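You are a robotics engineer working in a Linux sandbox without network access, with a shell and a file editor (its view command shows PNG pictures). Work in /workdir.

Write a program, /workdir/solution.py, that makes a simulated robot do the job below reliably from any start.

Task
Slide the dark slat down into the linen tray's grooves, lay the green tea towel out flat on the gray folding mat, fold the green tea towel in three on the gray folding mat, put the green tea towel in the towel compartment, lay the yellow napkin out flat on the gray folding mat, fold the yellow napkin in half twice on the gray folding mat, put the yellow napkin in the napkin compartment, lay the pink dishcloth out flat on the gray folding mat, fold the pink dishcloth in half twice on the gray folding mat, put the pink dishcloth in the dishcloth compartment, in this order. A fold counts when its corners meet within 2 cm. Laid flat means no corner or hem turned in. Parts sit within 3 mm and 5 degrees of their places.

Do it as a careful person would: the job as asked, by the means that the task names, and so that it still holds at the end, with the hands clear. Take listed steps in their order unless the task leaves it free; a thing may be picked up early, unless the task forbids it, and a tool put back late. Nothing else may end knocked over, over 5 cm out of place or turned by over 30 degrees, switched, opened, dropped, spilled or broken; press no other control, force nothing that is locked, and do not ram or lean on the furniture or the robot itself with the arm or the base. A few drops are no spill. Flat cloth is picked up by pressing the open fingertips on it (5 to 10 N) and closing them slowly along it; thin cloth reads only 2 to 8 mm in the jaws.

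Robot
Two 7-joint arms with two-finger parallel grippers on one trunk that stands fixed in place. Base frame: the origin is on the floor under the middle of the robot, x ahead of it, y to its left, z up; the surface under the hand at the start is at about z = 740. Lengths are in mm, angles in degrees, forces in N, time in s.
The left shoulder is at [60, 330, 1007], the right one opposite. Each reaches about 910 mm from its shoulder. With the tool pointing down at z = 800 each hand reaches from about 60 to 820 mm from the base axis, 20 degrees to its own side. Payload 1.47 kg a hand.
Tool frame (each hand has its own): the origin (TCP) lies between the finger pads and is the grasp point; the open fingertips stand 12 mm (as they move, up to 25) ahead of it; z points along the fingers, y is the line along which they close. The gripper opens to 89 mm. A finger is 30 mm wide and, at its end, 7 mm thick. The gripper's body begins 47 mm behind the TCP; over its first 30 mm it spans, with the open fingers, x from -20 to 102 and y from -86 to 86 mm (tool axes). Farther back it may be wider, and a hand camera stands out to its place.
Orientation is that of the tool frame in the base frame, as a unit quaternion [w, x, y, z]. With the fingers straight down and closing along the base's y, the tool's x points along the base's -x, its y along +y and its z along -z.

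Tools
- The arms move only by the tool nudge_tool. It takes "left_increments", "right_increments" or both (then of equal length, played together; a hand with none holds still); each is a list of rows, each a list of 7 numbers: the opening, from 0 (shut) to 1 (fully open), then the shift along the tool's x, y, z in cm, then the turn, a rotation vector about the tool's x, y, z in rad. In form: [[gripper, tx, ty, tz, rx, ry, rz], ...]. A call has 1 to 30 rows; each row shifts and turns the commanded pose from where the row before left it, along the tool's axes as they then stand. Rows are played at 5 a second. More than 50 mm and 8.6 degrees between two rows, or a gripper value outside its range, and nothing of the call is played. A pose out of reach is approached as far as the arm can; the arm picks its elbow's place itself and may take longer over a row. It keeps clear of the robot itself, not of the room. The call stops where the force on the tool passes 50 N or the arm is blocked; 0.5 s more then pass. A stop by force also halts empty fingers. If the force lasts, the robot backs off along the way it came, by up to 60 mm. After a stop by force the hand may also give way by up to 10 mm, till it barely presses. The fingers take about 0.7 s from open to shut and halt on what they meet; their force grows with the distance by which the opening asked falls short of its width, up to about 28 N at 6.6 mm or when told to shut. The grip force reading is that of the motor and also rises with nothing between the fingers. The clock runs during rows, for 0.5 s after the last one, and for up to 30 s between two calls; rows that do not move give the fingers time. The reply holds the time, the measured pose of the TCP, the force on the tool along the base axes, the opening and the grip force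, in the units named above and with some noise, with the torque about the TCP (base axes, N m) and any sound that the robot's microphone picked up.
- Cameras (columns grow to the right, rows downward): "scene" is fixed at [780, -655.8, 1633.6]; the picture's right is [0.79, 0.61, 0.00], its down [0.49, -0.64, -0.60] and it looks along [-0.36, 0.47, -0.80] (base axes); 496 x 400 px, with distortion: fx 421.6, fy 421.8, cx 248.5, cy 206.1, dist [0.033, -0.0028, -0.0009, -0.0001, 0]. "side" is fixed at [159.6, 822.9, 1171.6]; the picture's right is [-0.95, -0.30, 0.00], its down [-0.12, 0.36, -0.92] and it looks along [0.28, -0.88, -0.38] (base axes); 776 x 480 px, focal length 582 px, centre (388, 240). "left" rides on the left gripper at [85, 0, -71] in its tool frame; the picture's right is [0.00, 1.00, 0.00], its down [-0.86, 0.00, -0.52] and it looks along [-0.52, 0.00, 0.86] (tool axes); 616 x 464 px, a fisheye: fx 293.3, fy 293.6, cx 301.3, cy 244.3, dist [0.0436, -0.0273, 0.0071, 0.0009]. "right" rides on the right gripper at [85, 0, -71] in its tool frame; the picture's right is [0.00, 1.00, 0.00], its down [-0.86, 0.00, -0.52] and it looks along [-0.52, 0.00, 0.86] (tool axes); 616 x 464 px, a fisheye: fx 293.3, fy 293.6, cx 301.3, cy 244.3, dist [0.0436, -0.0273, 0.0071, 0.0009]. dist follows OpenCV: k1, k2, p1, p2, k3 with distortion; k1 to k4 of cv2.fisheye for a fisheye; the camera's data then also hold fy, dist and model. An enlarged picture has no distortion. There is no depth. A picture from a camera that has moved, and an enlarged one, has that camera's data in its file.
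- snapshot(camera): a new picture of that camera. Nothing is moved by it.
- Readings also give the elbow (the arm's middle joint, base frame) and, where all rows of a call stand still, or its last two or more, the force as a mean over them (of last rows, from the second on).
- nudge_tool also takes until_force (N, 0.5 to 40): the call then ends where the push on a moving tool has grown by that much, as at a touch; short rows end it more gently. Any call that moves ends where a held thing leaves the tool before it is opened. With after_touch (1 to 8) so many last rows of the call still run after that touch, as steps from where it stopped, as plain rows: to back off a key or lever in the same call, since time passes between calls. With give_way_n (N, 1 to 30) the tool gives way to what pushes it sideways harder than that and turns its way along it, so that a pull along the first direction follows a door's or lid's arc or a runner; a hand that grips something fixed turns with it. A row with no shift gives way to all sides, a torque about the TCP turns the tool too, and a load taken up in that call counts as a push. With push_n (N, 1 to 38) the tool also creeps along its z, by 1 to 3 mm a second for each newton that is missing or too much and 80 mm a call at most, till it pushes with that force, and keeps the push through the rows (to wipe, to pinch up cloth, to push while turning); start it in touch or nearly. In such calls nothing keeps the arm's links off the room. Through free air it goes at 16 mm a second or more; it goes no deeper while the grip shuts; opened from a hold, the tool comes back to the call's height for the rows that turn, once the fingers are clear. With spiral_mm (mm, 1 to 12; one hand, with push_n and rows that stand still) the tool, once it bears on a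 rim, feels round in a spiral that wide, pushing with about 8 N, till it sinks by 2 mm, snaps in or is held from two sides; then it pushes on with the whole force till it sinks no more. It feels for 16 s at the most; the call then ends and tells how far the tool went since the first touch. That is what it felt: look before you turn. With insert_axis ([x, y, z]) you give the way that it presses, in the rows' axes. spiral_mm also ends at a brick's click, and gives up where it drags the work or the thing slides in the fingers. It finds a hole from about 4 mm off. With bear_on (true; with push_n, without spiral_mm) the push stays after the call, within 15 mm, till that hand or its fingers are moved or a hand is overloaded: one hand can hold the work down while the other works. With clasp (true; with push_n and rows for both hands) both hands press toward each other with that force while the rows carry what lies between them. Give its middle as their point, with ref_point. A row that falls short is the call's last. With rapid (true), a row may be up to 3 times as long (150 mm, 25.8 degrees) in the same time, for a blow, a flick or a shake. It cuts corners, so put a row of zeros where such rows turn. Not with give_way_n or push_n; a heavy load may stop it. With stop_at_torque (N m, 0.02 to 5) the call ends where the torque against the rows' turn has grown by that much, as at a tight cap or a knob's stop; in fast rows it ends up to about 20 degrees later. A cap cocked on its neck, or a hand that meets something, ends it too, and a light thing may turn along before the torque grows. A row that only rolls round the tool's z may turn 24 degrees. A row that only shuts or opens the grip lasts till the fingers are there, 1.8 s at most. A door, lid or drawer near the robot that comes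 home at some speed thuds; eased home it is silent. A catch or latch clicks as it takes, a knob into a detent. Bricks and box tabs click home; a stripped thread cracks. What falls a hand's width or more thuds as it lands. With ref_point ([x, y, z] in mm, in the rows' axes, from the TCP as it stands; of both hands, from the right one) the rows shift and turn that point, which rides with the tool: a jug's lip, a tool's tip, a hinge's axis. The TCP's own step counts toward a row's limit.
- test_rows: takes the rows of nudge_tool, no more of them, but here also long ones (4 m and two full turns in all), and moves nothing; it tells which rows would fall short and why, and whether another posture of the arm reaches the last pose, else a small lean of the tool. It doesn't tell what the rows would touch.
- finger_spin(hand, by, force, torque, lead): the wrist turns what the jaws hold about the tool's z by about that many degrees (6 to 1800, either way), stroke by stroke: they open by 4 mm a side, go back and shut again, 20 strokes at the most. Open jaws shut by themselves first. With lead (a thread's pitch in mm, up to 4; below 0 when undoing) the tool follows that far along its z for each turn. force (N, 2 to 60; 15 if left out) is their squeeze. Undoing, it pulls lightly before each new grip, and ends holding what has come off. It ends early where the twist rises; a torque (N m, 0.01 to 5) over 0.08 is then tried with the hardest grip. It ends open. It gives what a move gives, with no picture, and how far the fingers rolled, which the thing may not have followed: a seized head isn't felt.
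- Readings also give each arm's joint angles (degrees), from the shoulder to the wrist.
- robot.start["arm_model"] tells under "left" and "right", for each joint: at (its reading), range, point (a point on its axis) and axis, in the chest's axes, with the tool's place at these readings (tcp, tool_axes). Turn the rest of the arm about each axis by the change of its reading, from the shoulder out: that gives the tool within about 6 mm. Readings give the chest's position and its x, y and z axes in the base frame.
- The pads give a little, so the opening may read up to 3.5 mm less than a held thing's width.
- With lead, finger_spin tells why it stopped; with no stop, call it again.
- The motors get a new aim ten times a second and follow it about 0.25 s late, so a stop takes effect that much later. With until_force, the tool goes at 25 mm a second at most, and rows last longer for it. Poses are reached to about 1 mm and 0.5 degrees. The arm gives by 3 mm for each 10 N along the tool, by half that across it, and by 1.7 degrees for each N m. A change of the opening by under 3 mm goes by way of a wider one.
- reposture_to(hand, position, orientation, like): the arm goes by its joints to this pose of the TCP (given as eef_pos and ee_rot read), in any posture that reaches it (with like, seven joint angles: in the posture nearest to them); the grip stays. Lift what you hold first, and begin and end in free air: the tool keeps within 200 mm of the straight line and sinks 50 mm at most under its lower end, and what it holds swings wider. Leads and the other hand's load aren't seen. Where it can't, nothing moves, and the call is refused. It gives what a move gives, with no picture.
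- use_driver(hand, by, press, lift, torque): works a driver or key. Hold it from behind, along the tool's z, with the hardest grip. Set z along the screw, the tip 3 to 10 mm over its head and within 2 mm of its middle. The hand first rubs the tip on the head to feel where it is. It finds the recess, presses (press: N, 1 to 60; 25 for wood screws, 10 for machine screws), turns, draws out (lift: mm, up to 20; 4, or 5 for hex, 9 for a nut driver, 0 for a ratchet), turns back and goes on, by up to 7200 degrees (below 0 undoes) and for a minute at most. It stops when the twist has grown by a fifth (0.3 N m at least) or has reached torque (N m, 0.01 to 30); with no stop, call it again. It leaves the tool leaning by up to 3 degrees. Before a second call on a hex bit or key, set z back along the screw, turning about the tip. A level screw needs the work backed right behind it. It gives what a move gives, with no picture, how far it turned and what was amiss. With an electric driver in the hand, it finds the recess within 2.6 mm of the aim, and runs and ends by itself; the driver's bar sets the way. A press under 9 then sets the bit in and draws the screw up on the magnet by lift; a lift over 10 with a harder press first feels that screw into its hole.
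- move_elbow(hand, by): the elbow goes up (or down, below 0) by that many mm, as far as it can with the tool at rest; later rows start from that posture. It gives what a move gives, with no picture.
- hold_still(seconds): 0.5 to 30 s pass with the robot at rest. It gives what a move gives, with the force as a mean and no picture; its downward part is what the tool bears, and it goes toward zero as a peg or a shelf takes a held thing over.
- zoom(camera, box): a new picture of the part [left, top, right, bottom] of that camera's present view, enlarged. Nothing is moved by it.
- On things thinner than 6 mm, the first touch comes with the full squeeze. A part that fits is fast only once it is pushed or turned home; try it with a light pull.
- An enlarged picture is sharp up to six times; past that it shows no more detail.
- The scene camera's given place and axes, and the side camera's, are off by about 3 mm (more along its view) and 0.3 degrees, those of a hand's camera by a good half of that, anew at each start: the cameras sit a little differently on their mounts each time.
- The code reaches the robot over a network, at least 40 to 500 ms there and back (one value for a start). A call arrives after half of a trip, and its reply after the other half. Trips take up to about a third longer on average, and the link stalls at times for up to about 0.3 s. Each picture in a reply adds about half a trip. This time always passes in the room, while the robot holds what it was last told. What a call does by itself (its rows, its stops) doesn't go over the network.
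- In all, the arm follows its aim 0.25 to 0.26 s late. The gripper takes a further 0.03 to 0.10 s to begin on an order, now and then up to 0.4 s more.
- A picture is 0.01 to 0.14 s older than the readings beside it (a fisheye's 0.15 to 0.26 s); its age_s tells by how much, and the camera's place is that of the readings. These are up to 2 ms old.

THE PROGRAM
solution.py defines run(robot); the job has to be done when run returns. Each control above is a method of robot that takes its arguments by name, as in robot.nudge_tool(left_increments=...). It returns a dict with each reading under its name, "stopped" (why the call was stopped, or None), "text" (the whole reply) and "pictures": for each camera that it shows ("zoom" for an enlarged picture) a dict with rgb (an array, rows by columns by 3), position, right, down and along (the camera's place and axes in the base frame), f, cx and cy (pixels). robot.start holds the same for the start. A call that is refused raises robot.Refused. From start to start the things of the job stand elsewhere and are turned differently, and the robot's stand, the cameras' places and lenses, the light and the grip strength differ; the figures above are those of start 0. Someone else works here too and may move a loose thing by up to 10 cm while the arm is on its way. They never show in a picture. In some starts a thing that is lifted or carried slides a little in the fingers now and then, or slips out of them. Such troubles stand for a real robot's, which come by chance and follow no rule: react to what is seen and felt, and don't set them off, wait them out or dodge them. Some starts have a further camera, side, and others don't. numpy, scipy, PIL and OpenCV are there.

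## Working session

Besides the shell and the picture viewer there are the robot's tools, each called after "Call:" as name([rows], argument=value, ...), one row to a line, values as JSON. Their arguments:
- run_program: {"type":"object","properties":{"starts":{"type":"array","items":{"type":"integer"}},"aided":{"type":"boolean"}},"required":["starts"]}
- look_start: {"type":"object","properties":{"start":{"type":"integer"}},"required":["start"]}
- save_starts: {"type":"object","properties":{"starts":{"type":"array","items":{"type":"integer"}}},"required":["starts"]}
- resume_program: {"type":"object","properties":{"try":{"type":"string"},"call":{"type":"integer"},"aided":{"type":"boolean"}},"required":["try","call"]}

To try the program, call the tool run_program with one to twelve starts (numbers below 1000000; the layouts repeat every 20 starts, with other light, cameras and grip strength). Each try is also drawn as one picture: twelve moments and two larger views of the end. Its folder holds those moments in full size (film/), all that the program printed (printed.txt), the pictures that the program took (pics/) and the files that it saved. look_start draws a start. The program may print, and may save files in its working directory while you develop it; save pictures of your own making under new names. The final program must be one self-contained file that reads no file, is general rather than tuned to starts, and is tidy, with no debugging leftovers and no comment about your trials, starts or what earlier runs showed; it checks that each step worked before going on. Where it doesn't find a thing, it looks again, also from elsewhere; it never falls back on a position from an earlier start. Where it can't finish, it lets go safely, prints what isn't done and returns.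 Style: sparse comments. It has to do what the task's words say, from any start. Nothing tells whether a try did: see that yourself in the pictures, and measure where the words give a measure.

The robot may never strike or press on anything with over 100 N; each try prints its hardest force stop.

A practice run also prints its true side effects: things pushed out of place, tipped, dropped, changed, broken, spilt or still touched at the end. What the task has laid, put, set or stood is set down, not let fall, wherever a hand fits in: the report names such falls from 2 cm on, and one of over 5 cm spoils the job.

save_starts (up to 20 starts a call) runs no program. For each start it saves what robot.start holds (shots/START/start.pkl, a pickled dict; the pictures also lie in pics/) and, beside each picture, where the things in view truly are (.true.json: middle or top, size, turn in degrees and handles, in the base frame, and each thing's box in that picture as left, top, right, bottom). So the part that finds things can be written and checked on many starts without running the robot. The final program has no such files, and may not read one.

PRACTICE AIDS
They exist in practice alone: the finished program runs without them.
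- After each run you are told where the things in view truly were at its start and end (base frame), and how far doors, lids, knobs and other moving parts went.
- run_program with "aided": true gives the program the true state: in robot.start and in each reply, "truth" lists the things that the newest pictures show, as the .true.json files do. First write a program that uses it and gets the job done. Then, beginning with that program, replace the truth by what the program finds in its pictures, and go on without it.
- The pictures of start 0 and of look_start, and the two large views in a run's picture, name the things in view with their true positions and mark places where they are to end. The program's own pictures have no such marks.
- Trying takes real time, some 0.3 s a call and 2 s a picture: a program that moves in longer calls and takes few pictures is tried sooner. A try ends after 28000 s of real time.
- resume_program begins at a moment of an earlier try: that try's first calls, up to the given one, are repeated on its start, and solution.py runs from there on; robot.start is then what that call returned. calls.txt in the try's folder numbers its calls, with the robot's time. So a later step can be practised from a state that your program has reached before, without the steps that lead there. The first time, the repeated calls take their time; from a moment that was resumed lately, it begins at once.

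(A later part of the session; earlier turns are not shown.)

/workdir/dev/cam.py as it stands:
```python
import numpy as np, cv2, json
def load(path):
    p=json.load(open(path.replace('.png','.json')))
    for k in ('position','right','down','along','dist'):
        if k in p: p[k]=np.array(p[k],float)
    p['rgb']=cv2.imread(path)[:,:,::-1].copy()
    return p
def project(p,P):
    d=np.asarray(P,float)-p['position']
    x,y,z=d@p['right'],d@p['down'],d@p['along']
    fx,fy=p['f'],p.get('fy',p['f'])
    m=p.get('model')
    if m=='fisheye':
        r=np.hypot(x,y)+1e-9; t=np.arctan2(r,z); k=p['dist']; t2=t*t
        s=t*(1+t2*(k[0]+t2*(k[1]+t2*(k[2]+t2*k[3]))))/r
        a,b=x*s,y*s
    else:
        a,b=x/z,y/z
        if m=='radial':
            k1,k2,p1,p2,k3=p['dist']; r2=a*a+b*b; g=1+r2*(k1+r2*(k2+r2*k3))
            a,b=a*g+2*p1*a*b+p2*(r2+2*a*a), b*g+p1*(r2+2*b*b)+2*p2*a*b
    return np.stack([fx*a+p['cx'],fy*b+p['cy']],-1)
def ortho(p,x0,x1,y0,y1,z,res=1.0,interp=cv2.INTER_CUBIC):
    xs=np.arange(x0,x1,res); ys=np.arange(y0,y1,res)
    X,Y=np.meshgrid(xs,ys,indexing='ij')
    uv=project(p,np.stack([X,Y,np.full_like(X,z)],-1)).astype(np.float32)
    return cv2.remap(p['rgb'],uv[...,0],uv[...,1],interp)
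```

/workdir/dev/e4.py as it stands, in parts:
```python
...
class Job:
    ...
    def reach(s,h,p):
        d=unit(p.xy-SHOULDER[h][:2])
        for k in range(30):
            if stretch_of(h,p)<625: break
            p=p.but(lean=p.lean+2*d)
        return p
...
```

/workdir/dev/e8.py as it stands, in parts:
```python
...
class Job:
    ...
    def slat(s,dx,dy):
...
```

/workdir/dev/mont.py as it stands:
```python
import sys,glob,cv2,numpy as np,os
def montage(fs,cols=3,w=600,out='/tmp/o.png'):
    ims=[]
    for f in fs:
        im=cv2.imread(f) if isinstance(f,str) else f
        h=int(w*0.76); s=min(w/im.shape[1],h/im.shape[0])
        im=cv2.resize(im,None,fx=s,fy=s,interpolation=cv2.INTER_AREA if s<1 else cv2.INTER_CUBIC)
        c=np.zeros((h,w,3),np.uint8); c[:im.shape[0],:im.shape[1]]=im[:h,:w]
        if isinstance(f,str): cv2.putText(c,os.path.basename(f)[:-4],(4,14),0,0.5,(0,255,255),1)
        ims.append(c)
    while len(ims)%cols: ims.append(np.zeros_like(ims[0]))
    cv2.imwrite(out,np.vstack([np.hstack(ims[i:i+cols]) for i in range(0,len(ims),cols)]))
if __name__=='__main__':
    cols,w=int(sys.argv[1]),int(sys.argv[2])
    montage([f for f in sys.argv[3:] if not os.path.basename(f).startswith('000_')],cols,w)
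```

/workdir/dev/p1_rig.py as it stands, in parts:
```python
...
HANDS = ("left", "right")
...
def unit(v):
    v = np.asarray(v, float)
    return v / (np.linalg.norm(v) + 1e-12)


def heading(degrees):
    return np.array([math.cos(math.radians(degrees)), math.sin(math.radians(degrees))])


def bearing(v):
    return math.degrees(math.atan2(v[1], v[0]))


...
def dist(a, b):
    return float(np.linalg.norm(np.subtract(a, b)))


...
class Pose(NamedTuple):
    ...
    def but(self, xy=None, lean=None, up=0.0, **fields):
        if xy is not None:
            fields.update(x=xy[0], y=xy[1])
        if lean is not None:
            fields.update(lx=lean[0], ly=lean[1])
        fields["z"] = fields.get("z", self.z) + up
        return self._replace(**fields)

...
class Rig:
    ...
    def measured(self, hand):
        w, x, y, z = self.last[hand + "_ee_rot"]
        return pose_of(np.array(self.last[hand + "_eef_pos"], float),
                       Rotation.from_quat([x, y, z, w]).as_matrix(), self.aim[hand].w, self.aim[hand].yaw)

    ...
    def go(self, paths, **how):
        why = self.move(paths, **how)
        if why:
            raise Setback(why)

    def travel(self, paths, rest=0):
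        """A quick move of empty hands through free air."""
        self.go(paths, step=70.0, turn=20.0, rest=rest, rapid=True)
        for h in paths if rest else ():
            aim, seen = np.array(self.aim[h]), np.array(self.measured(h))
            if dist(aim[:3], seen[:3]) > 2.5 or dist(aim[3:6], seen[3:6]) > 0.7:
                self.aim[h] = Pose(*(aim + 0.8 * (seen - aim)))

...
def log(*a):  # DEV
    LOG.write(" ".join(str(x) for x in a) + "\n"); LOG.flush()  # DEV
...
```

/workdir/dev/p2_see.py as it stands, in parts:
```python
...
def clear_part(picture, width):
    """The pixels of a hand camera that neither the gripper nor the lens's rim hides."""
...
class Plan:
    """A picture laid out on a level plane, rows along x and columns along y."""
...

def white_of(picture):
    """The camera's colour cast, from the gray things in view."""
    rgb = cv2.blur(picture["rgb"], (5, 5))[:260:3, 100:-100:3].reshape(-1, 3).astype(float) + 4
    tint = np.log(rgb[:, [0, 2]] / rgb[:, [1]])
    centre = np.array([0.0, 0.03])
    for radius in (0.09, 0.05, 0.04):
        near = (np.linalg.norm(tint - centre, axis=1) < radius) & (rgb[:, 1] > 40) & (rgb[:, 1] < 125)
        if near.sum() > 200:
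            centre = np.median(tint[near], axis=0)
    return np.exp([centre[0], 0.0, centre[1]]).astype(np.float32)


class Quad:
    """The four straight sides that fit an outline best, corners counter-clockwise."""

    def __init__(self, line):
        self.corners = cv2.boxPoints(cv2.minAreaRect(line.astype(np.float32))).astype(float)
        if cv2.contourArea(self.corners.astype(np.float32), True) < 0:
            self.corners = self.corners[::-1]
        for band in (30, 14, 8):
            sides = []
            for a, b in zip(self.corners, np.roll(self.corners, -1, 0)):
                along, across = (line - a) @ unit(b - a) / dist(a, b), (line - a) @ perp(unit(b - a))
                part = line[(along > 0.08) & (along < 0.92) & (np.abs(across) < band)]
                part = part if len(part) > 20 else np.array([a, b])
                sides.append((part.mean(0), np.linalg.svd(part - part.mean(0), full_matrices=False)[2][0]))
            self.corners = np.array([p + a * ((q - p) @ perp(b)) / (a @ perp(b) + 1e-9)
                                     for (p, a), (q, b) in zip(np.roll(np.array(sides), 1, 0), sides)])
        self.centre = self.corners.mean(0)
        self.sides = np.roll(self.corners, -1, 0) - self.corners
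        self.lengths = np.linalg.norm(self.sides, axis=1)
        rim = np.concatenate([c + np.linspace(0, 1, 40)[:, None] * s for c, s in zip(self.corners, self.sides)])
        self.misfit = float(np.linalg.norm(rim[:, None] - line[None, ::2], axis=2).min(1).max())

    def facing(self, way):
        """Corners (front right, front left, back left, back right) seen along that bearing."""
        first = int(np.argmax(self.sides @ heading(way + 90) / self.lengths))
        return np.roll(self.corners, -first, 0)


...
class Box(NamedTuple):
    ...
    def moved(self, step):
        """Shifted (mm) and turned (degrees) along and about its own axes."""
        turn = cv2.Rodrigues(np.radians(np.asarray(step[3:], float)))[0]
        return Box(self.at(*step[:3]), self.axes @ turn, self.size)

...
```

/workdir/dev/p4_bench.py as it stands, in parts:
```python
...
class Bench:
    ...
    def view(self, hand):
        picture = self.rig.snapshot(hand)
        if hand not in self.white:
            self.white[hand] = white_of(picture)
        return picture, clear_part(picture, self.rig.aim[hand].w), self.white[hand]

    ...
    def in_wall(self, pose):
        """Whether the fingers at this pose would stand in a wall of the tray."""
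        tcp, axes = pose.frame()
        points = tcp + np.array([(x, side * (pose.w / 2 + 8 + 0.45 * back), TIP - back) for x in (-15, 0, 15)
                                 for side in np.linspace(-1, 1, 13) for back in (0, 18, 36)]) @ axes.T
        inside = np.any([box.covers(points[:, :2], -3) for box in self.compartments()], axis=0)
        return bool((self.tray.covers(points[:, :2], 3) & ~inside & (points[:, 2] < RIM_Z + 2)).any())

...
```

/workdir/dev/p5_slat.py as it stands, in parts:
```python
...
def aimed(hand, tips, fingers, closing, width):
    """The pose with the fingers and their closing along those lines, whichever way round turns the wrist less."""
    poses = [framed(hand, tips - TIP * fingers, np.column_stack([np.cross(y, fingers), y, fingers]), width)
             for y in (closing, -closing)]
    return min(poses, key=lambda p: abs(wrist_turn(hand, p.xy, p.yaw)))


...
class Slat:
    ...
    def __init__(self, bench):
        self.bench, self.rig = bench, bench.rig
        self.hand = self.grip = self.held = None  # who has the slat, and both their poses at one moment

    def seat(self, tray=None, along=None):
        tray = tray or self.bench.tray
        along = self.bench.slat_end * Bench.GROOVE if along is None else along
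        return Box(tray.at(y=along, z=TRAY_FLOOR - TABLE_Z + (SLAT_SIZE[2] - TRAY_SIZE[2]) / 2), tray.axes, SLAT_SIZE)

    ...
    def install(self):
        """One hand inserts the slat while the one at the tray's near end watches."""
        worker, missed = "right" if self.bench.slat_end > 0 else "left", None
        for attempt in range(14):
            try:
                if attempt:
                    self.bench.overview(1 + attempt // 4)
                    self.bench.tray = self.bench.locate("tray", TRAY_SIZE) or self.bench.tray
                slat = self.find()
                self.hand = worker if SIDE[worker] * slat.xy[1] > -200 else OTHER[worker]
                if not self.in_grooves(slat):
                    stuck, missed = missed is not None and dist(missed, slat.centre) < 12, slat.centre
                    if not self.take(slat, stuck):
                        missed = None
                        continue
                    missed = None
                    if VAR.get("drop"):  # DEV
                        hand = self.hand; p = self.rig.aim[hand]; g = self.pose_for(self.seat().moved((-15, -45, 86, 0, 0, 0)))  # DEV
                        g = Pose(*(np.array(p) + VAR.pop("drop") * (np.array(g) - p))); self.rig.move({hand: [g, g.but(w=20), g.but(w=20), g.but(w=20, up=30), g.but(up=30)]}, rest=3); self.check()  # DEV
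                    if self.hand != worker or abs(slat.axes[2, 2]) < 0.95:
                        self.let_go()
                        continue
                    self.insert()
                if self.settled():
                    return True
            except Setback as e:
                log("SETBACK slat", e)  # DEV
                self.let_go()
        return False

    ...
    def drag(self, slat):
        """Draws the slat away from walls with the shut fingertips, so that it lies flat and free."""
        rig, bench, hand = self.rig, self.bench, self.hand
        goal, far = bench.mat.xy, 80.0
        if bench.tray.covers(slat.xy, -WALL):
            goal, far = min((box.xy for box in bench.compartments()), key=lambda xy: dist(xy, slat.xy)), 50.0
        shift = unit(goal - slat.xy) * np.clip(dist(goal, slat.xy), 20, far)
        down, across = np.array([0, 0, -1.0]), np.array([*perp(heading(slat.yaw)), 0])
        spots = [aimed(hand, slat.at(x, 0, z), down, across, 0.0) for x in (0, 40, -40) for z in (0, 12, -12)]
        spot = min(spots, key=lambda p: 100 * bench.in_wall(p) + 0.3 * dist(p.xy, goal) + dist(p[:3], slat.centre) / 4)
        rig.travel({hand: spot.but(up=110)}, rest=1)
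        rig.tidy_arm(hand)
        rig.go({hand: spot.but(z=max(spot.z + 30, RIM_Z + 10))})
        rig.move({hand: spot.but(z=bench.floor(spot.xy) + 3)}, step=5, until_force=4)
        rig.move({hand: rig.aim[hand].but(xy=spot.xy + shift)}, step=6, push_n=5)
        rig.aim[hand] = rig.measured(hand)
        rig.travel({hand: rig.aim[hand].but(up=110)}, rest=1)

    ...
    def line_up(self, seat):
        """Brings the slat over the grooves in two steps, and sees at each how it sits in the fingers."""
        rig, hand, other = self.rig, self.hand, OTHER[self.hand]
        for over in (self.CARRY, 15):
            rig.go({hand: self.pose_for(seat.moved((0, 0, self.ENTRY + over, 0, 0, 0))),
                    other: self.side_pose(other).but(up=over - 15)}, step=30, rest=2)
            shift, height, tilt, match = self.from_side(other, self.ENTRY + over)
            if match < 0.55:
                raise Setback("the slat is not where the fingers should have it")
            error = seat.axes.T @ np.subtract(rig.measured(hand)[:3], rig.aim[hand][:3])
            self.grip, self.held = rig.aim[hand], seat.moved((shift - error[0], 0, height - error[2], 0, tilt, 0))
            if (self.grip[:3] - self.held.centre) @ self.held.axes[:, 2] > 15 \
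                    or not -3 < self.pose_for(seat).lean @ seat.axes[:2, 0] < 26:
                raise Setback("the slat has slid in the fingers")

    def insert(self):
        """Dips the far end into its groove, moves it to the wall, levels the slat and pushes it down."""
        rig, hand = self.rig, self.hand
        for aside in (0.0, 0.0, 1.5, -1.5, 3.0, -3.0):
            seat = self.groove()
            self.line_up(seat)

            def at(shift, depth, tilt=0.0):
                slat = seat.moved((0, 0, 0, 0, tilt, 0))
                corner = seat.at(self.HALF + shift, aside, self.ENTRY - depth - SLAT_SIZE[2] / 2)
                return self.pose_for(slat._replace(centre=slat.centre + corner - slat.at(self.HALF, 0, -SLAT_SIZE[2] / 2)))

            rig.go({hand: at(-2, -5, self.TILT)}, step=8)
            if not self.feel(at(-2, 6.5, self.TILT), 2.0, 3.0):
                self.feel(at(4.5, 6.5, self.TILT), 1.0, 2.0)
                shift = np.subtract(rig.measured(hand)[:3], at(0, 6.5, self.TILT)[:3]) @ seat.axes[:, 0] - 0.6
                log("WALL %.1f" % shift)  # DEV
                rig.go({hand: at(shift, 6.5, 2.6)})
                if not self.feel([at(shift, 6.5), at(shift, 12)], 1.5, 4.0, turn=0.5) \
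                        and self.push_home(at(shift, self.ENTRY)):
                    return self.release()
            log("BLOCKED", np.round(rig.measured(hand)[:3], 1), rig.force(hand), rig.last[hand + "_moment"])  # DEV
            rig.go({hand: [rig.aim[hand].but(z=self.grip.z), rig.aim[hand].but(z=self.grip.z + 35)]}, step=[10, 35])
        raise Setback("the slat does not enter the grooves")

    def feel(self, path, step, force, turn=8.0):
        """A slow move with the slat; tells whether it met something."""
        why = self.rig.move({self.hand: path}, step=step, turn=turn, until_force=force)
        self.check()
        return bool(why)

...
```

```bash
cd /workdir; for s in 33 23 26 32 22 29 31; do echo == $s; grep -v "^  " runs/014_start$s/log.txt | grep -v "VAR\|LOOK\|STATE\|TRAY\|SURVEY\|HOVER" | sed 's/GRIP \([0-9.]*\).*/G\1/; s/SETBACK slat/!!/; s/  */ /g; s/stopped in row [0-9]* (\(.\)[a-z]* hand): /\1:/; s/; the comm.*//; s/FRONT.*\] /FR /; s/match //' | cut -c1-90 | tr '\n' '|'; echo; done; python3 dev/mont.py 3 600 $(ls runs/014_start30/pics/*.png | grep -v 000_)
```

```text
== 33
0.0|FIND [ 500.2 -490.2 767.2] 107.8 [ 0. 0.01 -1. ] 0.86|G8.1|FR 0.45 0.95|RIBS 172.8 1.05 aside 3.9 0.96 y 37.9|SIDE 3.5 5.1 tilt 0.6 0.80 [ 2.7 -2.4 -4.2]|SIDE -2.9 2.9 tilt -0.1 0.78 [ 3. -1.6 -5.7]|WALL -1.5|HOME 4.6 [1.1 3.1 1.5]|SIDE 0.2 1.6 tilt -0.4 0.90 [ 2.5 -2.1 -3.8]|PROUD -0.0|
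== 23
0.7037951235607037|FIND [ 468.5 -461.4 770.2] 100.2 [ 0.01 -0.03 1. ] 0.79|G7.9|!! the slat slipped out|FIND [ 527.4 -149.1 776.4] -8.0 [ 0.33 0.94 -0.08] 0.96|G50.0|G8.1|FIND [400. -70.9 766.7] 0.0 [ 0. -0.02 1. ] 0.95|G7.9|FR -0.14 0.97|RIBS 171.5 1.06 aside -1.4 0.92 y 39.1|SIDE 0.9 -9.2 tilt -0.0 0.80 [ 1.5 2. -2.2]|SIDE 1.7 -1.1 tilt 0.2 0.81 [ 1.2 1.7 -0.8]|BLOCKED [654.1 39.1 814.1] [-0.6 0.4 0.5] [-0.02, -0.06, 0.03]|FR -0.0 0.97|RIBS 172.0 1.06 aside -2.5 0.92 y 39.3|SIDE 1.2 0.5 tilt -0.7 0.82 [ 1.2 1.9 -1.5]|SIDE 2.7 -2.4 tilt 0.7 0.81 [1.5 2.4 0.5]|BLOCKED [654.5 39.9 813.7] [ 0.1 -0.8 1.5] [0.0, -0.04, 0.0]|FR 0.0 0.97|RIBS 171.5 1.05 aside -2.1 0.91 y 38.8|SIDE 1.0 2.3 tilt -0.5 0.81 [ 1.5 2. -1.9]|SIDE 2.5 -0.4 tilt -0.3 0.81 [ 1.2 2.4 -1. ]|BLOCKED [654.6 41.1 814.9] [-1.1 -0.3 0.6] [0.03, -0.12, -0.04]|FR -0.23 0.97|RIBS 172.2 1.08 aside -2.0 0.92 y 39.4|SIDE 3.1 1.1 tilt 0.1 0.81 [ 1.5 2. -2.2]|SIDE 2.0 -1.7 tilt 0.2 0.81 [ 0.9 1.6 -0.1]|WALL -1.0|HOME -0.4 [-1.5 2.1 4. ]|SIDE 1.2 0.0 tilt 0.3 0.88 [ 1.2 1.9 -0.6]|PROUD 0.2|
== 26
0.3843474403128285|FIND [ 485.1 -482.1 767.3] 108.0 [ 0.01 0.03 -1. ] 0.8|G7.8|!! the slat slipped out|FIND [ 503.2 -307.8 765.1] -45.4 [ 0.2 0.95 -0.25] 0.96|G50.1|G7.8|FIND [401.7 -70.4 764. ] 0.0 [ 0. -0.02 1. ] 0.96|G8.4|FR 0.44 0.95|RIBS 174.8 1.01 aside -0.3 0.92 y 37.9|SIDE -4.5 3.0 tilt -0.3 0.80 [-1.7 1.7 -6.7]|SIDE 0.2 -1.8 tilt 0.5 0.79 [-2.1 2. -4.2]|WALL -0.8|HOME 3.1 [ 0. -0.8 1. ]|SIDE 1.5 0.6 tilt 0.2 0.89 [-2.5 2.1 -2. ]|PROUD -0.0|
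== 32
0.3782497529332062|FIND [ 482.2 -464.7 767. ] 69.7 [-0. -0.04 1. ] 0.88|G8.0|!! the slat slipped out|FIND [ 532.5 -302.7 772.7] 40.7 [0.32 0.9 0.28] 0.96|G50.2|G7.9|FIND [402. -66.3 764. ] 1.1 [ 0. -0.01 1. ] 0.95|G8.0|FR 0.48 0.95|RIBS 173.5 1.07 aside 1.2 0.94 y 37.9|SIDE -2.8 0.8 tilt 0.6 0.81 [-3.2 0.8 -4.2]|SIDE 0.2 -0.2 tilt 0.1 0.80 [-3.1 0.8 -1.9]|BLOCKED [657.5 40.6 806.9] [ 1.1 -0.4 0.4] [-0.05, -0.05, -0.05]|FR 0.47 0.95|RIBS 172.5 1.09 aside 1.1 0.96 y 38.3|SIDE -0.7 1.5 tilt -0.0 0.80 [-3.1 0.9 -3.7]|SIDE 3.0 -0.6 tilt 0.2 0.80 [-3.6 0.9 -2.3]|BLOCKED [656.8 42.7 808.2] [ 0.5 -0.4 0.7] [-0.03, -0.09, -0.01]|FR 0.47 0.95|RIBS 173.0 1.08 aside 1.2 0.94 y 38.3|SIDE -2.1 3.0 tilt -0.5 0.81 [-2.2 1.1 -4. ]|SIDE 1.3 -2.1 tilt 0.1 0.80 [-3.2 0.8 -2.1]|BLOCKED [657.5 43.3 808.4] [0.3 0. 1.5] [-0.01, -0.1, 0.02]|FR 0.48 0.95|RIBS 172.8 1.09 aside 1.5 0.91 y 38.1|SIDE 2.0 0.7 tilt 0.0 0.81 [-2.7 1.1 -2.9]|SIDE 1.2 -1.4 tilt -0.2 0.81 [-3.3 0.8 -2.4]|WALL -1.0|HOME 0.1 [ 0. -0.7 0. ]|SIDE 0.3 1.3 tilt 0.4 0.88 [-3. 1.1 -1.8]|PROUD -0.4|
== 22
0.12915489100764452|FIND [ 501.6 -443.2 767.6] 87.9 [-0. -0.03 1. ] 0.87|G7.9|!! the slat slipped out|FIND [ 532.1 -358.8 766.8] 104.8 [-0.15 0.83 0.53] 0.96|FIND [ 522.4 -362.3 756.3] -85.2 [ 0.17 -0.98 0.13] 0.95|FIND [ 523. -361.8 756.6] -85.9 [ 0.17 0.98 -0.13] 0.95|FIND [ 522.9 -361. 756.7] -86.1 [ 0.17 0.97 -0.15] 0.96|FIND [ 523.4 -360.6 757.3] 93.8 [-0.17 -0.97 -0.18] 0.95|FIND [ 523.4 -360.3 756.9] 93.6 [-0.17 0.97 0.18] 0.95|FIND [ 523.7 -359.5 757.5] 92.9 [-0.16 0.97 0.18] 0.95|FIND [ 523.8 -358.9 758. ] 92.8 [-0.17 -0.97 -0.2 ] 0.95|FIND [ 524.3 -358.4 757.1] 92.7 [-0.16 -0.97 -0.2 ] 0.95|FIND [ 525.1 -358.2 756.6] 92.2 [-0.16 -0.97 -0.19] 0.94|FIND [ 525. -357.4 757.1] 91.9 [-0.16 -0.96 -0.22] 0.94|FIND [ 525.1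 -357.1 757.2] 91.8 [-0.15 0.96 0.22] 0.94|FIND [ 525.3 -357.1 757.6] 91.8 [-0.16 0.96 0.22] 0.94|
== 29
0.7229281639999006|FIND [ 457. -455.1 769.4] -89.5 [-0.02 0.05 1. ] 0.81|G7.7|!! the slat slipped out|FIND [ 585.8 -123.6 803.9] -24.6 [-0.01 0.01 1. ] 0.92|G7.8|!! r:the held thing left the tool|FIND [614.1 -51.3 769.4] -24.8 [-0.23 0.96 0.18] 0.95|G50.0|!! r:the held thing left the tool|FIND [614.7 -52. 769.4] -24.7 [-0.23 -0.96 -0.18] 0.96|FIND [614. -52.1 769.7] -24.8 [-0.23 0.96 0.18] 0.96|G50.0|!! r:the held thing left the tool|FIND [586.9 -75.2 775.5] -18.8 [-0.29 0.94 0.14] 0.95|FIND [614.1 -66.7 769.7] -17.5 [-0.25 -0.96 -0.13] 0.96|G50.0|G8.2|FIND [398.7 -69. 765.4] -0.0 [-0. 0.01 1. ] 0.96|G8.0|FR 0.48 0.96|RIBS 172.0 1.03 aside -1.1 0.92 y 38.1|SIDE -2.1 -3.8 tilt 0.4 0.78 [-0.3 2.2 1.8]|SIDE 1.4 -0.3 tilt 0.0 0.77 [-0.4 2.7 3. ]|BLOCKED [655.7 36. 812.8] [ 0.6 -0.2 0.1] [-0.02, -0.11, -0.01]|FR 0.47 0.96|RIBS 172.2 1.00 aside -1.1 0.92 y 38.6|SIDE -0.6 -0.2 tilt -0.2 0.78 [-0.2 2.8 2.7]|SIDE 0.9 -1.1 tilt -0.3 0.78 [-0.6 2.6 2.8]|BLOCKED [656.9 37.1 813.5] [0.3 0.1 1.1] [-0.04, -0.12, -0.04]|FR 0.14 0.96|RIBS 171.8 1.06 aside -1.5 0.91 y 39.3|SIDE 1.2 -3.3 tilt 0.1 0.80 [-0.3 1.8 2.9]|SIDE 1.5 -1.2 tilt 0.1 0.78 [-0. 2.5 3.2]|BLOCKED [656. 39.1 812.9] [ 0.3 -0.5 0.9] [-0.01, -0.16, 0.02]|FR 0.48 0.96|RIBS 172.2 1.04 aside -1.1 0.93 y 38.6|SIDE 0.2 1.1 tilt 0.0 0.77 [-0.1 2.8 2.9]|SIDE 1.3 -0.6 tilt -0.1 0.78 [-0.4 2.6 2.6]|BLOCKED [656.3 34.2 813.1] [-0.7 -0.2 0. ] [-0.03, -0.07, -0.01]|FR 0.47 0.95|RIBS 172.2 0.99 aside -1.5 0.92 y 38.8|SIDE 3.1 1.1 tilt 0.1 0.78 [-0.4 2.7 2.2]|SIDE 2.2 -0.5 tilt 0.0 0.79 [-0.3 2.4 2.7]|WALL -1.4|HOME 3.3 [0. 0.3 0.1]|SIDE -1.1 0.8 tilt 0.0 0.86 [-0.6 2.7 3.2]|PROUD -0.0|
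== 31
0.9217014592876596|FIND [ 491.2 -431.1 770.7] 82.8 [ 0.01 -0.03 1. ] 0.88|G7.9|!! the slat slipped out|FIND [621.5 -8.4 770.7] -11.0 [-0.24 0.97 0.04] 0.96|FIND [622.5 -9. 771.1] -9.9 [-0.24 -0.97 -0.04] 0.96|FIND [623.4 -10. 770.8] -9.0 [-0.24 -0.97 -0.07] 0.96|FIND [624.5 -13.1 770.1] -7.0 [-0.24 -0.97 -0.02] 0.96|FIND [626. -15.1 771. ] -5.7 [-0.24 0.97 0.06] 0.96|FIND [626.7 -15.7 770.6] -4.1 [-0.24 0.97 0.01] 0.96|FIND [629. -19.5 769.4] -1.0 [-0.24 -0.97 -0. ] 0.96|FIND [639.2 -36.1 768.4] -0.3 [-0.22 -0.97 0.03] 0.95|G50.4|G7.9|FIND [405.2 -70. 767.8] 0.3 [-0.01 -0.01 1. ] 0.96|G8.0|FR 0.0 0.96|RIBS 170.0 1.04 aside -1.4 0.94 y 40.3|SIDE -0.1 0.7 tilt 0.4 0.80 [ 1.1 -2.8 0.1]|SIDE 1.1 2.3 tilt 0.1 0.80 [ 0.8 -2.1 0.3]|BLOCKED [653.8 42.6 805.9] [0.1 0.1 1.1] [-0.01, -0.11, -0.05]|FR 0.0 0.96|RIBS 169.5 1.09 aside -0.7 0.96 y 40.0|SIDE -1.5 1.5 tilt 0.1 0.80 [ 1.3 -2.3 -1.3]|SIDE 0.4 -0.4 tilt -0.1 0.80 [ 0.7 -2.3 0.1]|BLOCKED [654.2 42.9 805.8] [ 0.8 -0.1 1.2] [0.04, -0.18, 0.03]|FR 0.14 0.96|RIBS 170.2 1.03 aside -0.6 0.95 y 39.3|SIDE -0.5 1.8 tilt 0.1 0.80 [ 1.3 -2.9 -0.7]|SIDE 1.0 0.5 tilt -0.5 0.80 [ 1.4 -3.2 -0. ]|BLOCKED [654.1 42.7 806.2] [-0.2 -0.1 1. ] [0.03, -0.11, 0.01]|FR -0.01 0.96|RIBS 169.8 1.05 aside -0.5 0.94 y 40.0|SIDE 0.9 -1.6 tilt 0.1 0.80 [ 0.9 -2.8 0.4]|SIDE 0.6 -0.9 tilt 0.1 0.80 [ 1.4 -2. -0.1]|WALL -1.0|BLOCKED [651.9 39.8 790.7] [ 1.4 -1.8 -1.1] [-0.09, -0.02, 0.0]|FR -0.0 0.96|RIBS 169.2 1.04 aside -1.0 0.94 y 40.0|SIDE -2.0 2.2 tilt -0.1 0.80 [ 1.5 -2.8 -0.9]|SIDE -1.9 -1.3 tilt -0.1 0.79 [ 1. -2.1 -0.5]|BLOCKED [653.3 45. 805.9] [ 0.7 0.1 -0.2] [0.0, -0.24, -0.01]|FR 0.15 0.96|RIBS 169.5 1.04 aside 0.1 0.96 y 39.3|SIDE -1.9 -0.3 tilt 0.3 0.79 [ 1.3 -2.7 -1. ]|SIDE -1.1 -2.0 tilt -0.4 0.79 [ 0.7 -2.8 0.1]|WALL -0.7|HOME 0.3 [-1.5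 -0.2 4. ]|SIDE -0.3 0.3 tilt -0.0 0.89 [ 0.6 -2.3 0.7]|PROUD 0.0|
```

View /tmp/o.png

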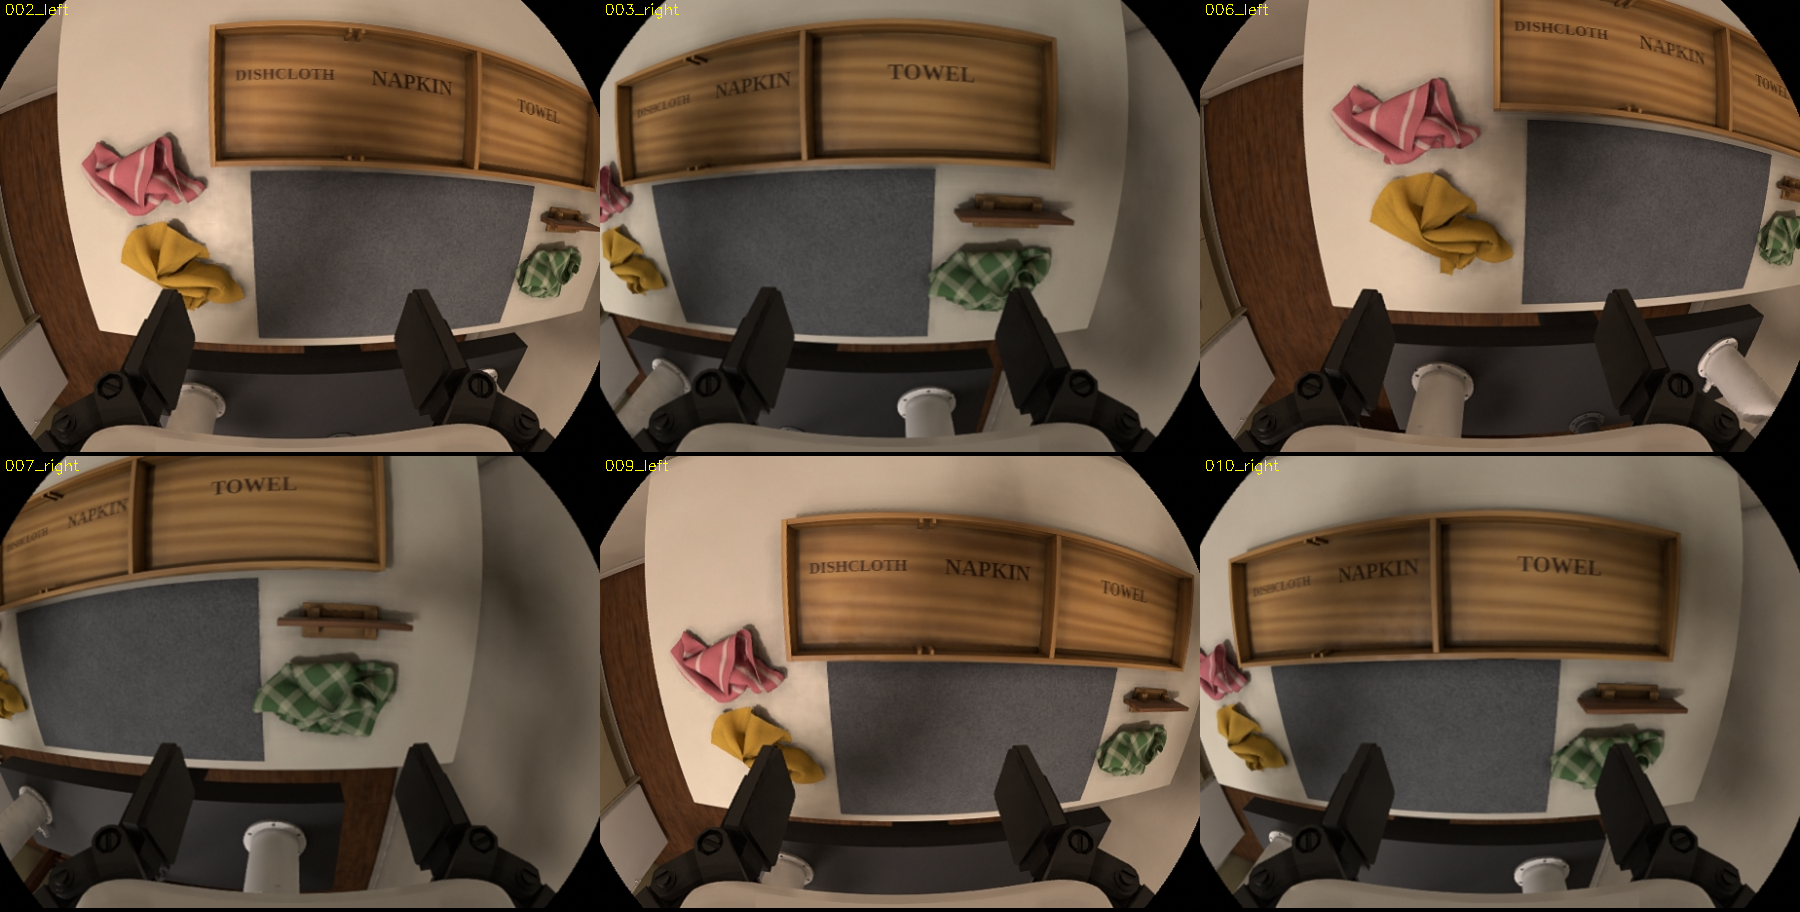

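```bash
cd /workdir; grep -A14 "RIBS" runs/014_start32/log.txt | sed 's/ q \[[^]]*\]//g; s/| l .*//; s/STOP.*/STOP/' | cut -c1-130 | head -28; grep -A9 "RIBS" runs/014_start29/log.txt | sed 's/ q \[[^]]*\]//g; s/| l .*//; s/STOP.*/STOP/' | cut -c1-130 | head -9; grep -A8 "FIND" runs/014_start22/log.txt | sed 's/ q \[[^]]*\]//g; s/| l .*//; s/STOP.*/STOP/' | cut -c1-130 | sed -n 21,29p
```

```text
RIBS 173.5 1.07 aside 1.2 0.94 y 37.9
  79.0 n4 r [654, 38, 850, -180, 12, 0, 0] err [-0.3, 2.7, 2.4, -0.1] F [0.0, 0.7, -0.4] w 8.0 
SIDE -2.8 0.8 tilt 0.6 match 0.81 [-3.2  0.8 -4.2]
  80.7 n4 r [656, 38, 817, -180, 13, 0, 0] err [0.3, 2.6, 2.1, -0.1] F [0.4, 0.0, -0.5] w 8.0 
SIDE 0.2 -0.2 tilt 0.1 match 0.80 [-3.1  0.8 -1.9]
  82.0 n1 r [656, 38, 815, -180, 9, 0, 0] err [0.9, 3.0, 1.8, -0.0] F [-0.5, -0.1, -0.3] w 8.0 
  84.0 n6 r [656, 38, 803, -180, 9, 0, 0] err [1.4, 2.7, 3.6, -0.2] F [1.1, -0.4, 0.4] w 8.0 STOP
BLOCKED [657.5  40.6 806.9] [ 1.1 -0.4  0.4] [-0.05, -0.05, -0.05]
  85.7 n2 r [656, 38, 852, -180, 9, 0, 0] err [0.9, 3.8, -0.4, -0.0] F [0.6, -0.6, -0.5] w 8.0 
  87.8 n4 r [642, -6, 854, -180, 13, 0, 0] err [0.1, 3.7, 0.6, -0.0] F [-0.3, 0.2, 0.0] w 8.0 
FRONT [ 0.3 -3.3] 0.47 0.95
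RIBS 172.5 1.09 aside 1.1 0.96 y 38.3
  89.5 n4 r [657, 38, 854, -180, 13, 0, 0] err [-0.3, 4.9, 1.5, 0.2] F [0.5, 0.4, -0.3] w 8.0 
SIDE -0.7 1.5 tilt -0.0 match 0.80 [-3.1  0.9 -3.7]
  91.2 n4 r [657, 38, 819, -180, 13, 0, 0] err [1.0, 5.0, 0.7, 0.2] F [-0.1, -0.0, -0.6] w 8.0 
SIDE 3.0 -0.6 tilt 0.2 match 0.80 [-3.6  0.9 -2.3]
  92.2 n1 r [655, 38, 816, -180, 9, 0, 0] err [0.9, 4.6, 1.2, 0.2] F [0.2, 0.5, 0.0] w 8.0 
  94.4 n6 r [655, 38, 805, -180, 9, 0, 0] err [2.0, 4.3, 3.5, 0.2] F [0.5, -0.4, 0.7] w 8.0 STOP
BLOCKED [656.8  42.7 808.2] [ 0.5 -0.4  0.7] [-0.03, -0.09, -0.01]
  96.3 n3 r [655, 38, 854, -180, 9, 0, 0] err [0.5, 4.5, -1.1, 0.2] F [0.9, -0.1, -0.2] w 8.0 
  98.4 n4 r [641, -6, 855, -180, 13, 0, 0] err [0.5, 2.6, 0.1, 0.2] F [0.1, -0.3, -1.0] w 8.0 
FRONT [ 0.2 -3.8] 0.47 0.95
RIBS 173.0 1.08 aside 1.2 0.94 y 38.3
  100.1 n4 r [655, 38, 855, -180, 13, 0, 0] err [-0.1, 2.8, -0.8, -0.1] F [0.6, 0.3, -0.5] w 8.0 
SIDE -2.1 3.0 tilt -0.5 match 0.81 [-2.2  1.1 -4. ]
  101.8 n4 r [657, 38, 816, -180, 12, 0, 0] err [0.5, 2.1, 0.1, -0.1] F [0.1, 0.4, -0.2] w 8.0 
SIDE 1.3 -2.1 tilt 0.1 match 0.80 [-3.2  0.8 -2.1]
  103.1 n1 r [656, 40, 815, -180, 8, 0, 0] err [1.0, 1.9, 0.5, -0.1] F [-0.9, 0.1, 0.1] w 8.0 
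RIBS 172.0 1.03 aside -1.1 0.92 y 38.1
  209.2 n4 r [651, 38, 850, -180, 12, 0, 0] err [1.2, -2.3, -0.2, -0.0] F [-0.1, 0.5, -0.6] w 8.0 
SIDE -2.1 -3.8 tilt 0.4 match 0.78 [-0.3  2.2  1.8]
  211.4 n4 r [655, 38, 819, -180, 12, 0, 0] err [0.6, -2.8, 0.4, -0.0] F [0.1, -0.0, -0.5] w 8.0 
SIDE 1.4 -0.3 tilt 0.0 match 0.77 [-0.4  2.7  3. ]
  213.2 n1 r [654, 38, 815, -180, 8, 0, 0] err [1.4, -1.9, -0.2, -0.0] F [-0.6, -0.4, 0.2] w 8.0 
  214.7 n6 r [654, 38, 804, -180, 8, 0, 0] err [2.1, -2.1, 9.1, -0.0] F [0.6, -0.2, 0.1] w 8.0 STOP
BLOCKED [655.7  36.  812.8] [ 0.6 -0.2  0.1] [-0.02, -0.11, -0.01]
  215.9 n2 r [654, 38, 854, -180, 8, 0, 0] err [1.1, -2.1, -1.2, -0.0] F [0.7, 0.6, -0.6] w 8.0 
FIND [ 522.4 -362.3  756.3] -85.2 [ 0.17 -0.98  0.13] 0.95
  59.7 n6 r [507, -324, 858, -265, 0, 0, 0] err [-2.2, -0.9, -0.5, -0.4] F [-0.1, -1.4, 1.0] w 0.0 
  60.8 n2 r [507, -324, 792, -265, 0, 0, 0] err [-2.1, -1.3, 0.0, -0.5] F [0.1, 0.2, -0.1] w 0.0 
  63.2 n10 r [507, -324, 746, -265, 0, 0, 0] err [-1.6, -1.5, 14.9, -0.4] F [0.3, 0.3, -0.7] w 0.0 STOP
  66.7 n14 r [477, -250, 761, -265, 0, 0, 0] err [-1.0, -1.1, -16.8, -0.4] F [0.1, -0.8, 0.2] w 0.0 STOP
  68.0 n14 r [477, -250, 761, -265, 0, 0, 0] err [-1.0, -1.4, -16.8, -0.4] F [0.3, -0.0, -0.2] w 0.0 STOP
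  69.4 n3 r [476, -252, 854, -266, 0, 0, 0] err [-0.7, 0.0, 0.0, 0.0] F [0.0, 0.2, -0.2] w 0.0 
  71.3 n6 l [450, 230, 1040, 180, 12, 0, 89] err [1.8, 1.2, 0.6, 0.3] F [0.9, -0.5, -0.3] w 88.7 | r [450, -370, 1040, -180, 12, 0
  73.9 n4 r [589, -357, 930, -180, 12, 0, 89] err [-1.6, 0.1, -1.1, 0.3] F [-0.5, -0.2, 0.3] w 88.5 
```

Call:
save_starts(starts=[30,34,35,36,37,38,39,40,41,42,43,44,45,46,47,48,49,50,51,52])

```text
shots/30: start.pkl, pics/000_scene.true.json, pics/000_right.true.json, pics/000_left.true.json, pics/000_side.true.json
shots/34: start.pkl, pics/000_scene.true.json, pics/000_right.true.json, pics/000_left.true.json, pics/000_side.true.json
shots/35: start.pkl, pics/000_scene.true.json, pics/000_right.true.json, pics/000_left.true.json, pics/000_side.true.json
shots/36: start.pkl, pics/000_scene.true.json, pics/000_right.true.json, pics/000_left.true.json, pics/000_side.true.json
shots/37: start.pkl, pics/000_scene.true.json, pics/000_right.true.json, pics/000_left.true.json, pics/000_side.true.json
shots/38: start.pkl, pics/000_scene.true.json, pics/000_right.true.json, pics/000_left.true.json, pics/000_side.true.json
shots/39: start.pkl, pics/000_scene.true.json, pics/000_right.true.json, pics/000_left.true.json, pics/000_side.true.json
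shots/40: start.pkl, pics/000_scene.true.json, pics/000_right.true.json, pics/000_left.true.json, pics/000_side.true.json
shots/41: start.pkl, pics/000_scene.true.json, pics/000_right.true.json, pics/000_left.true.json, pics/000_side.true.json
shots/42: start.pkl, pics/000_scene.true.json, pics/000_right.true.json, pics/000_left.true.json, pics/000_side.true.json
shots/43: start.pkl, pics/000_scene.true.json, pics/000_right.true.json, pics/000_left.true.json, pics/000_side.true.json
shots/44: start.pkl, pics/000_scene.true.json, pics/000_right.true.json, pics/000_left.true.json, pics/000_side.true.json
shots/45: start.pkl, pics/000_scene.true.json, pics/000_right.true.json, pics/000_left.true.json, pics/000_side.true.json
shots/46: start.pkl, pics/000_scene.true.json, pics/000_right.true.json, pics/000_left.true.json, pics/000_side.true.json
shots/47: start.pkl, pics/000_scene.true.json, pics/000_right.true.json, pics/000_left.true.json, pics/000_side.true.json
shots/48: start.pkl, pics/000_scene.true.json, pics/000_right.true.json, pics/000_left.true.json, pics/000_side.true.json
shots/49: start.pkl, pics/000_scene.true.json, pics/000_right.true.json, pics/000_left.true.json, pics/000_side.true.json
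shots/50: start.pkl, pics/000_scene.true.json, pics/000_right.true.json, pics/000_left.true.json, pics/000_side.true.json
shots/51: start.pkl, pics/000_scene.true.json, pics/000_right.true.json, pics/000_left.true.json, pics/000_side.true.json
shots/52: start.pkl, pics/000_scene.true.json, pics/000_right.true.json, pics/000_left.true.json, pics/000_side.true.json
```

```bash
cd /workdir; cat > /tmp/a.py <<'EOF'
exec(open('/workdir/dev/lib.py').read())
rows=[]
for s in sorted(int(d) for d in os.listdir('shots')):
    st=pickle.load(open(f'shots/{s}/start.pkl','rb'))
    for h in HANDS:
        p=st['pictures'][h]; p={k:(np.array(v) if isinstance(v,list) else v) for k,v in p.items()}
        pl=Plan((p,clear_part(p,89),np.ones(3,np.float32)),(401,-70),(240,400),743,3)
        if pl.seen.sum()<300: continue
        t=np.array([np.median(pl.red[pl.seen]),np.median(pl.blue[pl.seen])]); w=np.log(white_of(p))[[0,2]]
        rows.append((s,h=='left',*t,np.median(pl.light[pl.seen]),*(w-t)))
r=np.array(rows); print(len(r)); print(r.min(0),r.max(0),r.std(0))
print(r[np.argsort(-np.hypot(r[:,5],r[:,6]))[:8]])
print(r[np.argsort(-np.hypot(r[:,2],r[:,3]-.05))[:6]])
p=load('runs/014_start30/pics/002_left.png'); print(np.log(white_of(p)))
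for f in ('002_left','003_right'):
    p=load(f'runs/014_start30/pics/{f}.png')
    for c,sz in(((401,-70),(240,400)),((700,330),(100,100)),((652,-100),(100,400))):
        pl=Plan((p,clear_part(p,89),np.ones(3,np.float32)),c,sz,743,3)
        if pl.seen.any(): print(f,c,np.percentile(pl.red[pl.seen],[5,50,95]),np.percentile(pl.blue[pl.seen],[5,50,95]),np.median(pl.light[pl.seen]))
EOF
python3 /tmp/a.py
```

```text
80
[ 0.    0.   -0.09 -0.05 54.87 -0.09 -0.01] [ 52.     1.     0.09   0.08 103.61   0.01   0.08] [17.45  0.5   0.03  0.02  8.8   0.01  0.01]
[[ 30.     1.     0.09  -0.05  81.79  -0.09   0.08]
 [ 17.     1.    -0.02   0.01  78.22   0.    -0.01]
 [ 18.     1.     0.02   0.01  81.82   0.    -0.01]
 [ 12.     1.    -0.     0.01  84.79   0.    -0.01]
 [ 35.     1.    -0.01   0.    83.01   0.01  -0.  ]
 [ 11.     1.     0.     0.01 100.88  -0.    -0.01]
 [  5.     1.     0.05  -0.02  66.07   0.    -0.01]
 [ 38.     0.    -0.     0.02  58.29   0.     0.01]]
[[30.    1.    0.09 -0.05 81.79 -0.09  0.08]
 [43.    0.    0.08 -0.02 72.41 -0.   -0.  ]
 [48.    1.    0.06 -0.03 92.25  0.   -0.  ]
 [44.    0.    0.07 -0.02 68.93 -0.    0.  ]
 [39.    0.   -0.09  0.08 85.76 -0.    0.  ]
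 [ 5.    1.    0.05 -0.02 66.07  0.   -0.01]]
[0.   0.   0.03]
002_left (401, -70) [0.08 0.09 0.11] [-0.08 -0.05 -0.04] 75.42764
002_left (700, 330) [0.13 0.14 0.15] [-0.16 -0.15 -0.15] 180.36356
002_left (652, -100) [0.37 0.4  0.45] [-0.7  -0.59 -0.54] 79.97299
003_right (401, -70) [0.02 0.03 0.05] [-0.04 -0.01 -0.  ] 68.64718
003_right (700, 330) [0.08 0.09 0.09] [-0.12 -0.12 -0.11] 170.44336
003_right (652, -100) [0.3  0.33 0.38] [-0.62 -0.51 -0.43] 76.50787
```

```bash
cd /workdir; python3 - <<'EOF'
p='dev/p2_see.py'; s=open(p).read()
a=s.index('def white_of'); b=s.index('class Quad')
s=s[:a]+'''def white_of(picture):
    """The camera's colour cast, from the mat: the bluest of the large gray areas in view."""
    rgb = cv2.blur(picture["rgb"], (5, 5))[:280:3, 100:-100:3].reshape(-1, 3).astype(float) + 4
    tint = np.log(rgb[:, [0, 2]] / rgb[:, [1]])
    tint = tint[(np.linalg.norm(tint, axis=1) < 0.28) & (rgb[:, 1] > 40) & (rgb[:, 1] < 135)]
    if len(tint) < 200:
        return np.ones(3, np.float32)
    centre = np.median(tint[np.argsort(tint[:, 0] - 2 * tint[:, 1])[:max(200, len(tint) // 4)]], axis=0)
    for _ in range(3):
        centre = np.median(tint[np.linalg.norm(tint - centre, axis=1) < 0.04], axis=0)
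    return np.exp([centre[0], 0.0, centre[1]]).astype(np.float32)


'''+s[b:]
open(p,'w').write(s)

p='dev/p1_rig.py'; s=open(p).read()
s=s.replace('''    def travel(self, paths, rest=0):''','''    def reach(self, hand, pose, step):
        """An exact move through free air: what the arm falls short is made up."""
        for _ in range(3):
            self.go({hand: pose}, step=step, rest=1)
            self.aim[hand] = pose.but(**dict(zip("xyz", self.measured(hand))))
            if dist(self.aim[hand][:3], pose[:3]) < 0.9:
                break

    def travel(self, paths, rest=0):''')
open(p,'w').write(s)

p='dev/p5_slat.py'; s=open(p).read()
s=s.replace('''            error = seat.axes.T @ np.subtract(rig.measured(hand)[:3], rig.aim[hand][:3])
            self.grip, self.held = rig.aim[hand], seat.moved((shift - error[0], 0, height - error[2], 0, tilt, 0))
''','''            error = np.subtract(rig.measured(hand)[:3], rig.aim[hand][:3])
            self.grip = rig.aim[hand] = rig.aim[hand].but(xy=rig.aim[hand].xy + error[:2], up=error[2])
            self.held = seat.moved((shift, error @ seat.axes[:, 1], height, 0, tilt, 0))
''')
s=s.replace("rig.go({hand: at(-2, -5, self.TILT)}, step=8)","rig.reach(hand, at(-2.3, -5, self.TILT), 8)")
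s=s.replace("self.feel(at(-2, 6.5, self.TILT), 2.0, 3.0)","self.feel(at(-2.3, 6.5, self.TILT), 2.0, 3.0)")
s=s.replace('''        self.hand = self.grip = self.held = None  # who has the slat, and both their poses at one moment
''','''        self.hand = self.grip = self.held = None  # who has the slat, and both their poses at one moment
        self.drags = 0
''')
s=s.replace('''        shift = unit(goal - slat.xy) * np.clip(dist(goal, slat.xy), 20, far)
''','''        shift = heading(bearing(goal - slat.xy) + (0, 45, -45)[self.drags % 3]) * np.clip(dist(goal, slat.xy), 20, far)
''')
s=s.replace('''        spots = [aimed(hand, slat.at(x, 0, z), down, across, 0.0) for x in (0, 40, -40) for z in (0, 12, -12)]
        spot = min(spots, key=lambda p: 100 * bench.in_wall(p) + 0.3 * dist(p.xy, goal) + dist(p[:3], slat.centre) / 4)
''','''        spots = [aimed(hand, slat.at(x, 0, z), down, across, 0.0) for z in (0, 12, -12) for x in (0, 55, -55)]
        spot = sorted(spots, key=bench.in_wall)[self.drags // 2 % 3]
        self.drags += 1
''')
s=s.replace("step=6, push_n=5)","step=6, push_n=7)")
open(p,'w').write(s)
EOF
cat > /tmp/a.py <<'EOF'
exec(open('/workdir/dev/lib.py').read())
rng=np.random.default_rng(0); E=[]
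fs=[sorted(f for f in glob.glob(f'{d}/pics/*_{h}.png') if '000_' not in f)[0] for d in glob.glob('runs/01[34]_start*') for h in HANDS]
for f in fs:
    p=load(f); pl=Plan((p,clear_part(p,89),np.ones(3,np.float32)),(401,-70),(240,400),743,3)
    t=np.array([np.median(pl.red[pl.seen]),np.median(pl.blue[pl.seen])])
    for k in range(4):
        c=rng.normal(0,.05,2)*(k>0); q=dict(p); q['rgb']=np.clip(p['rgb']*np.exp([c[0],0,c[1]])*np.exp(rng.normal(0,.15)*(k>0)),0,255).astype(np.uint8)
        E.append(np.log(white_of(q))[[0,2]]-t-c*.95)
E=np.array(E); print(E.mean(0),E.std(0),np.abs(E).max(0))
EOF
python3 /tmp/a.py
```

```text
[ 0. -0.] [0. 0.] [0.01 0.01]
```

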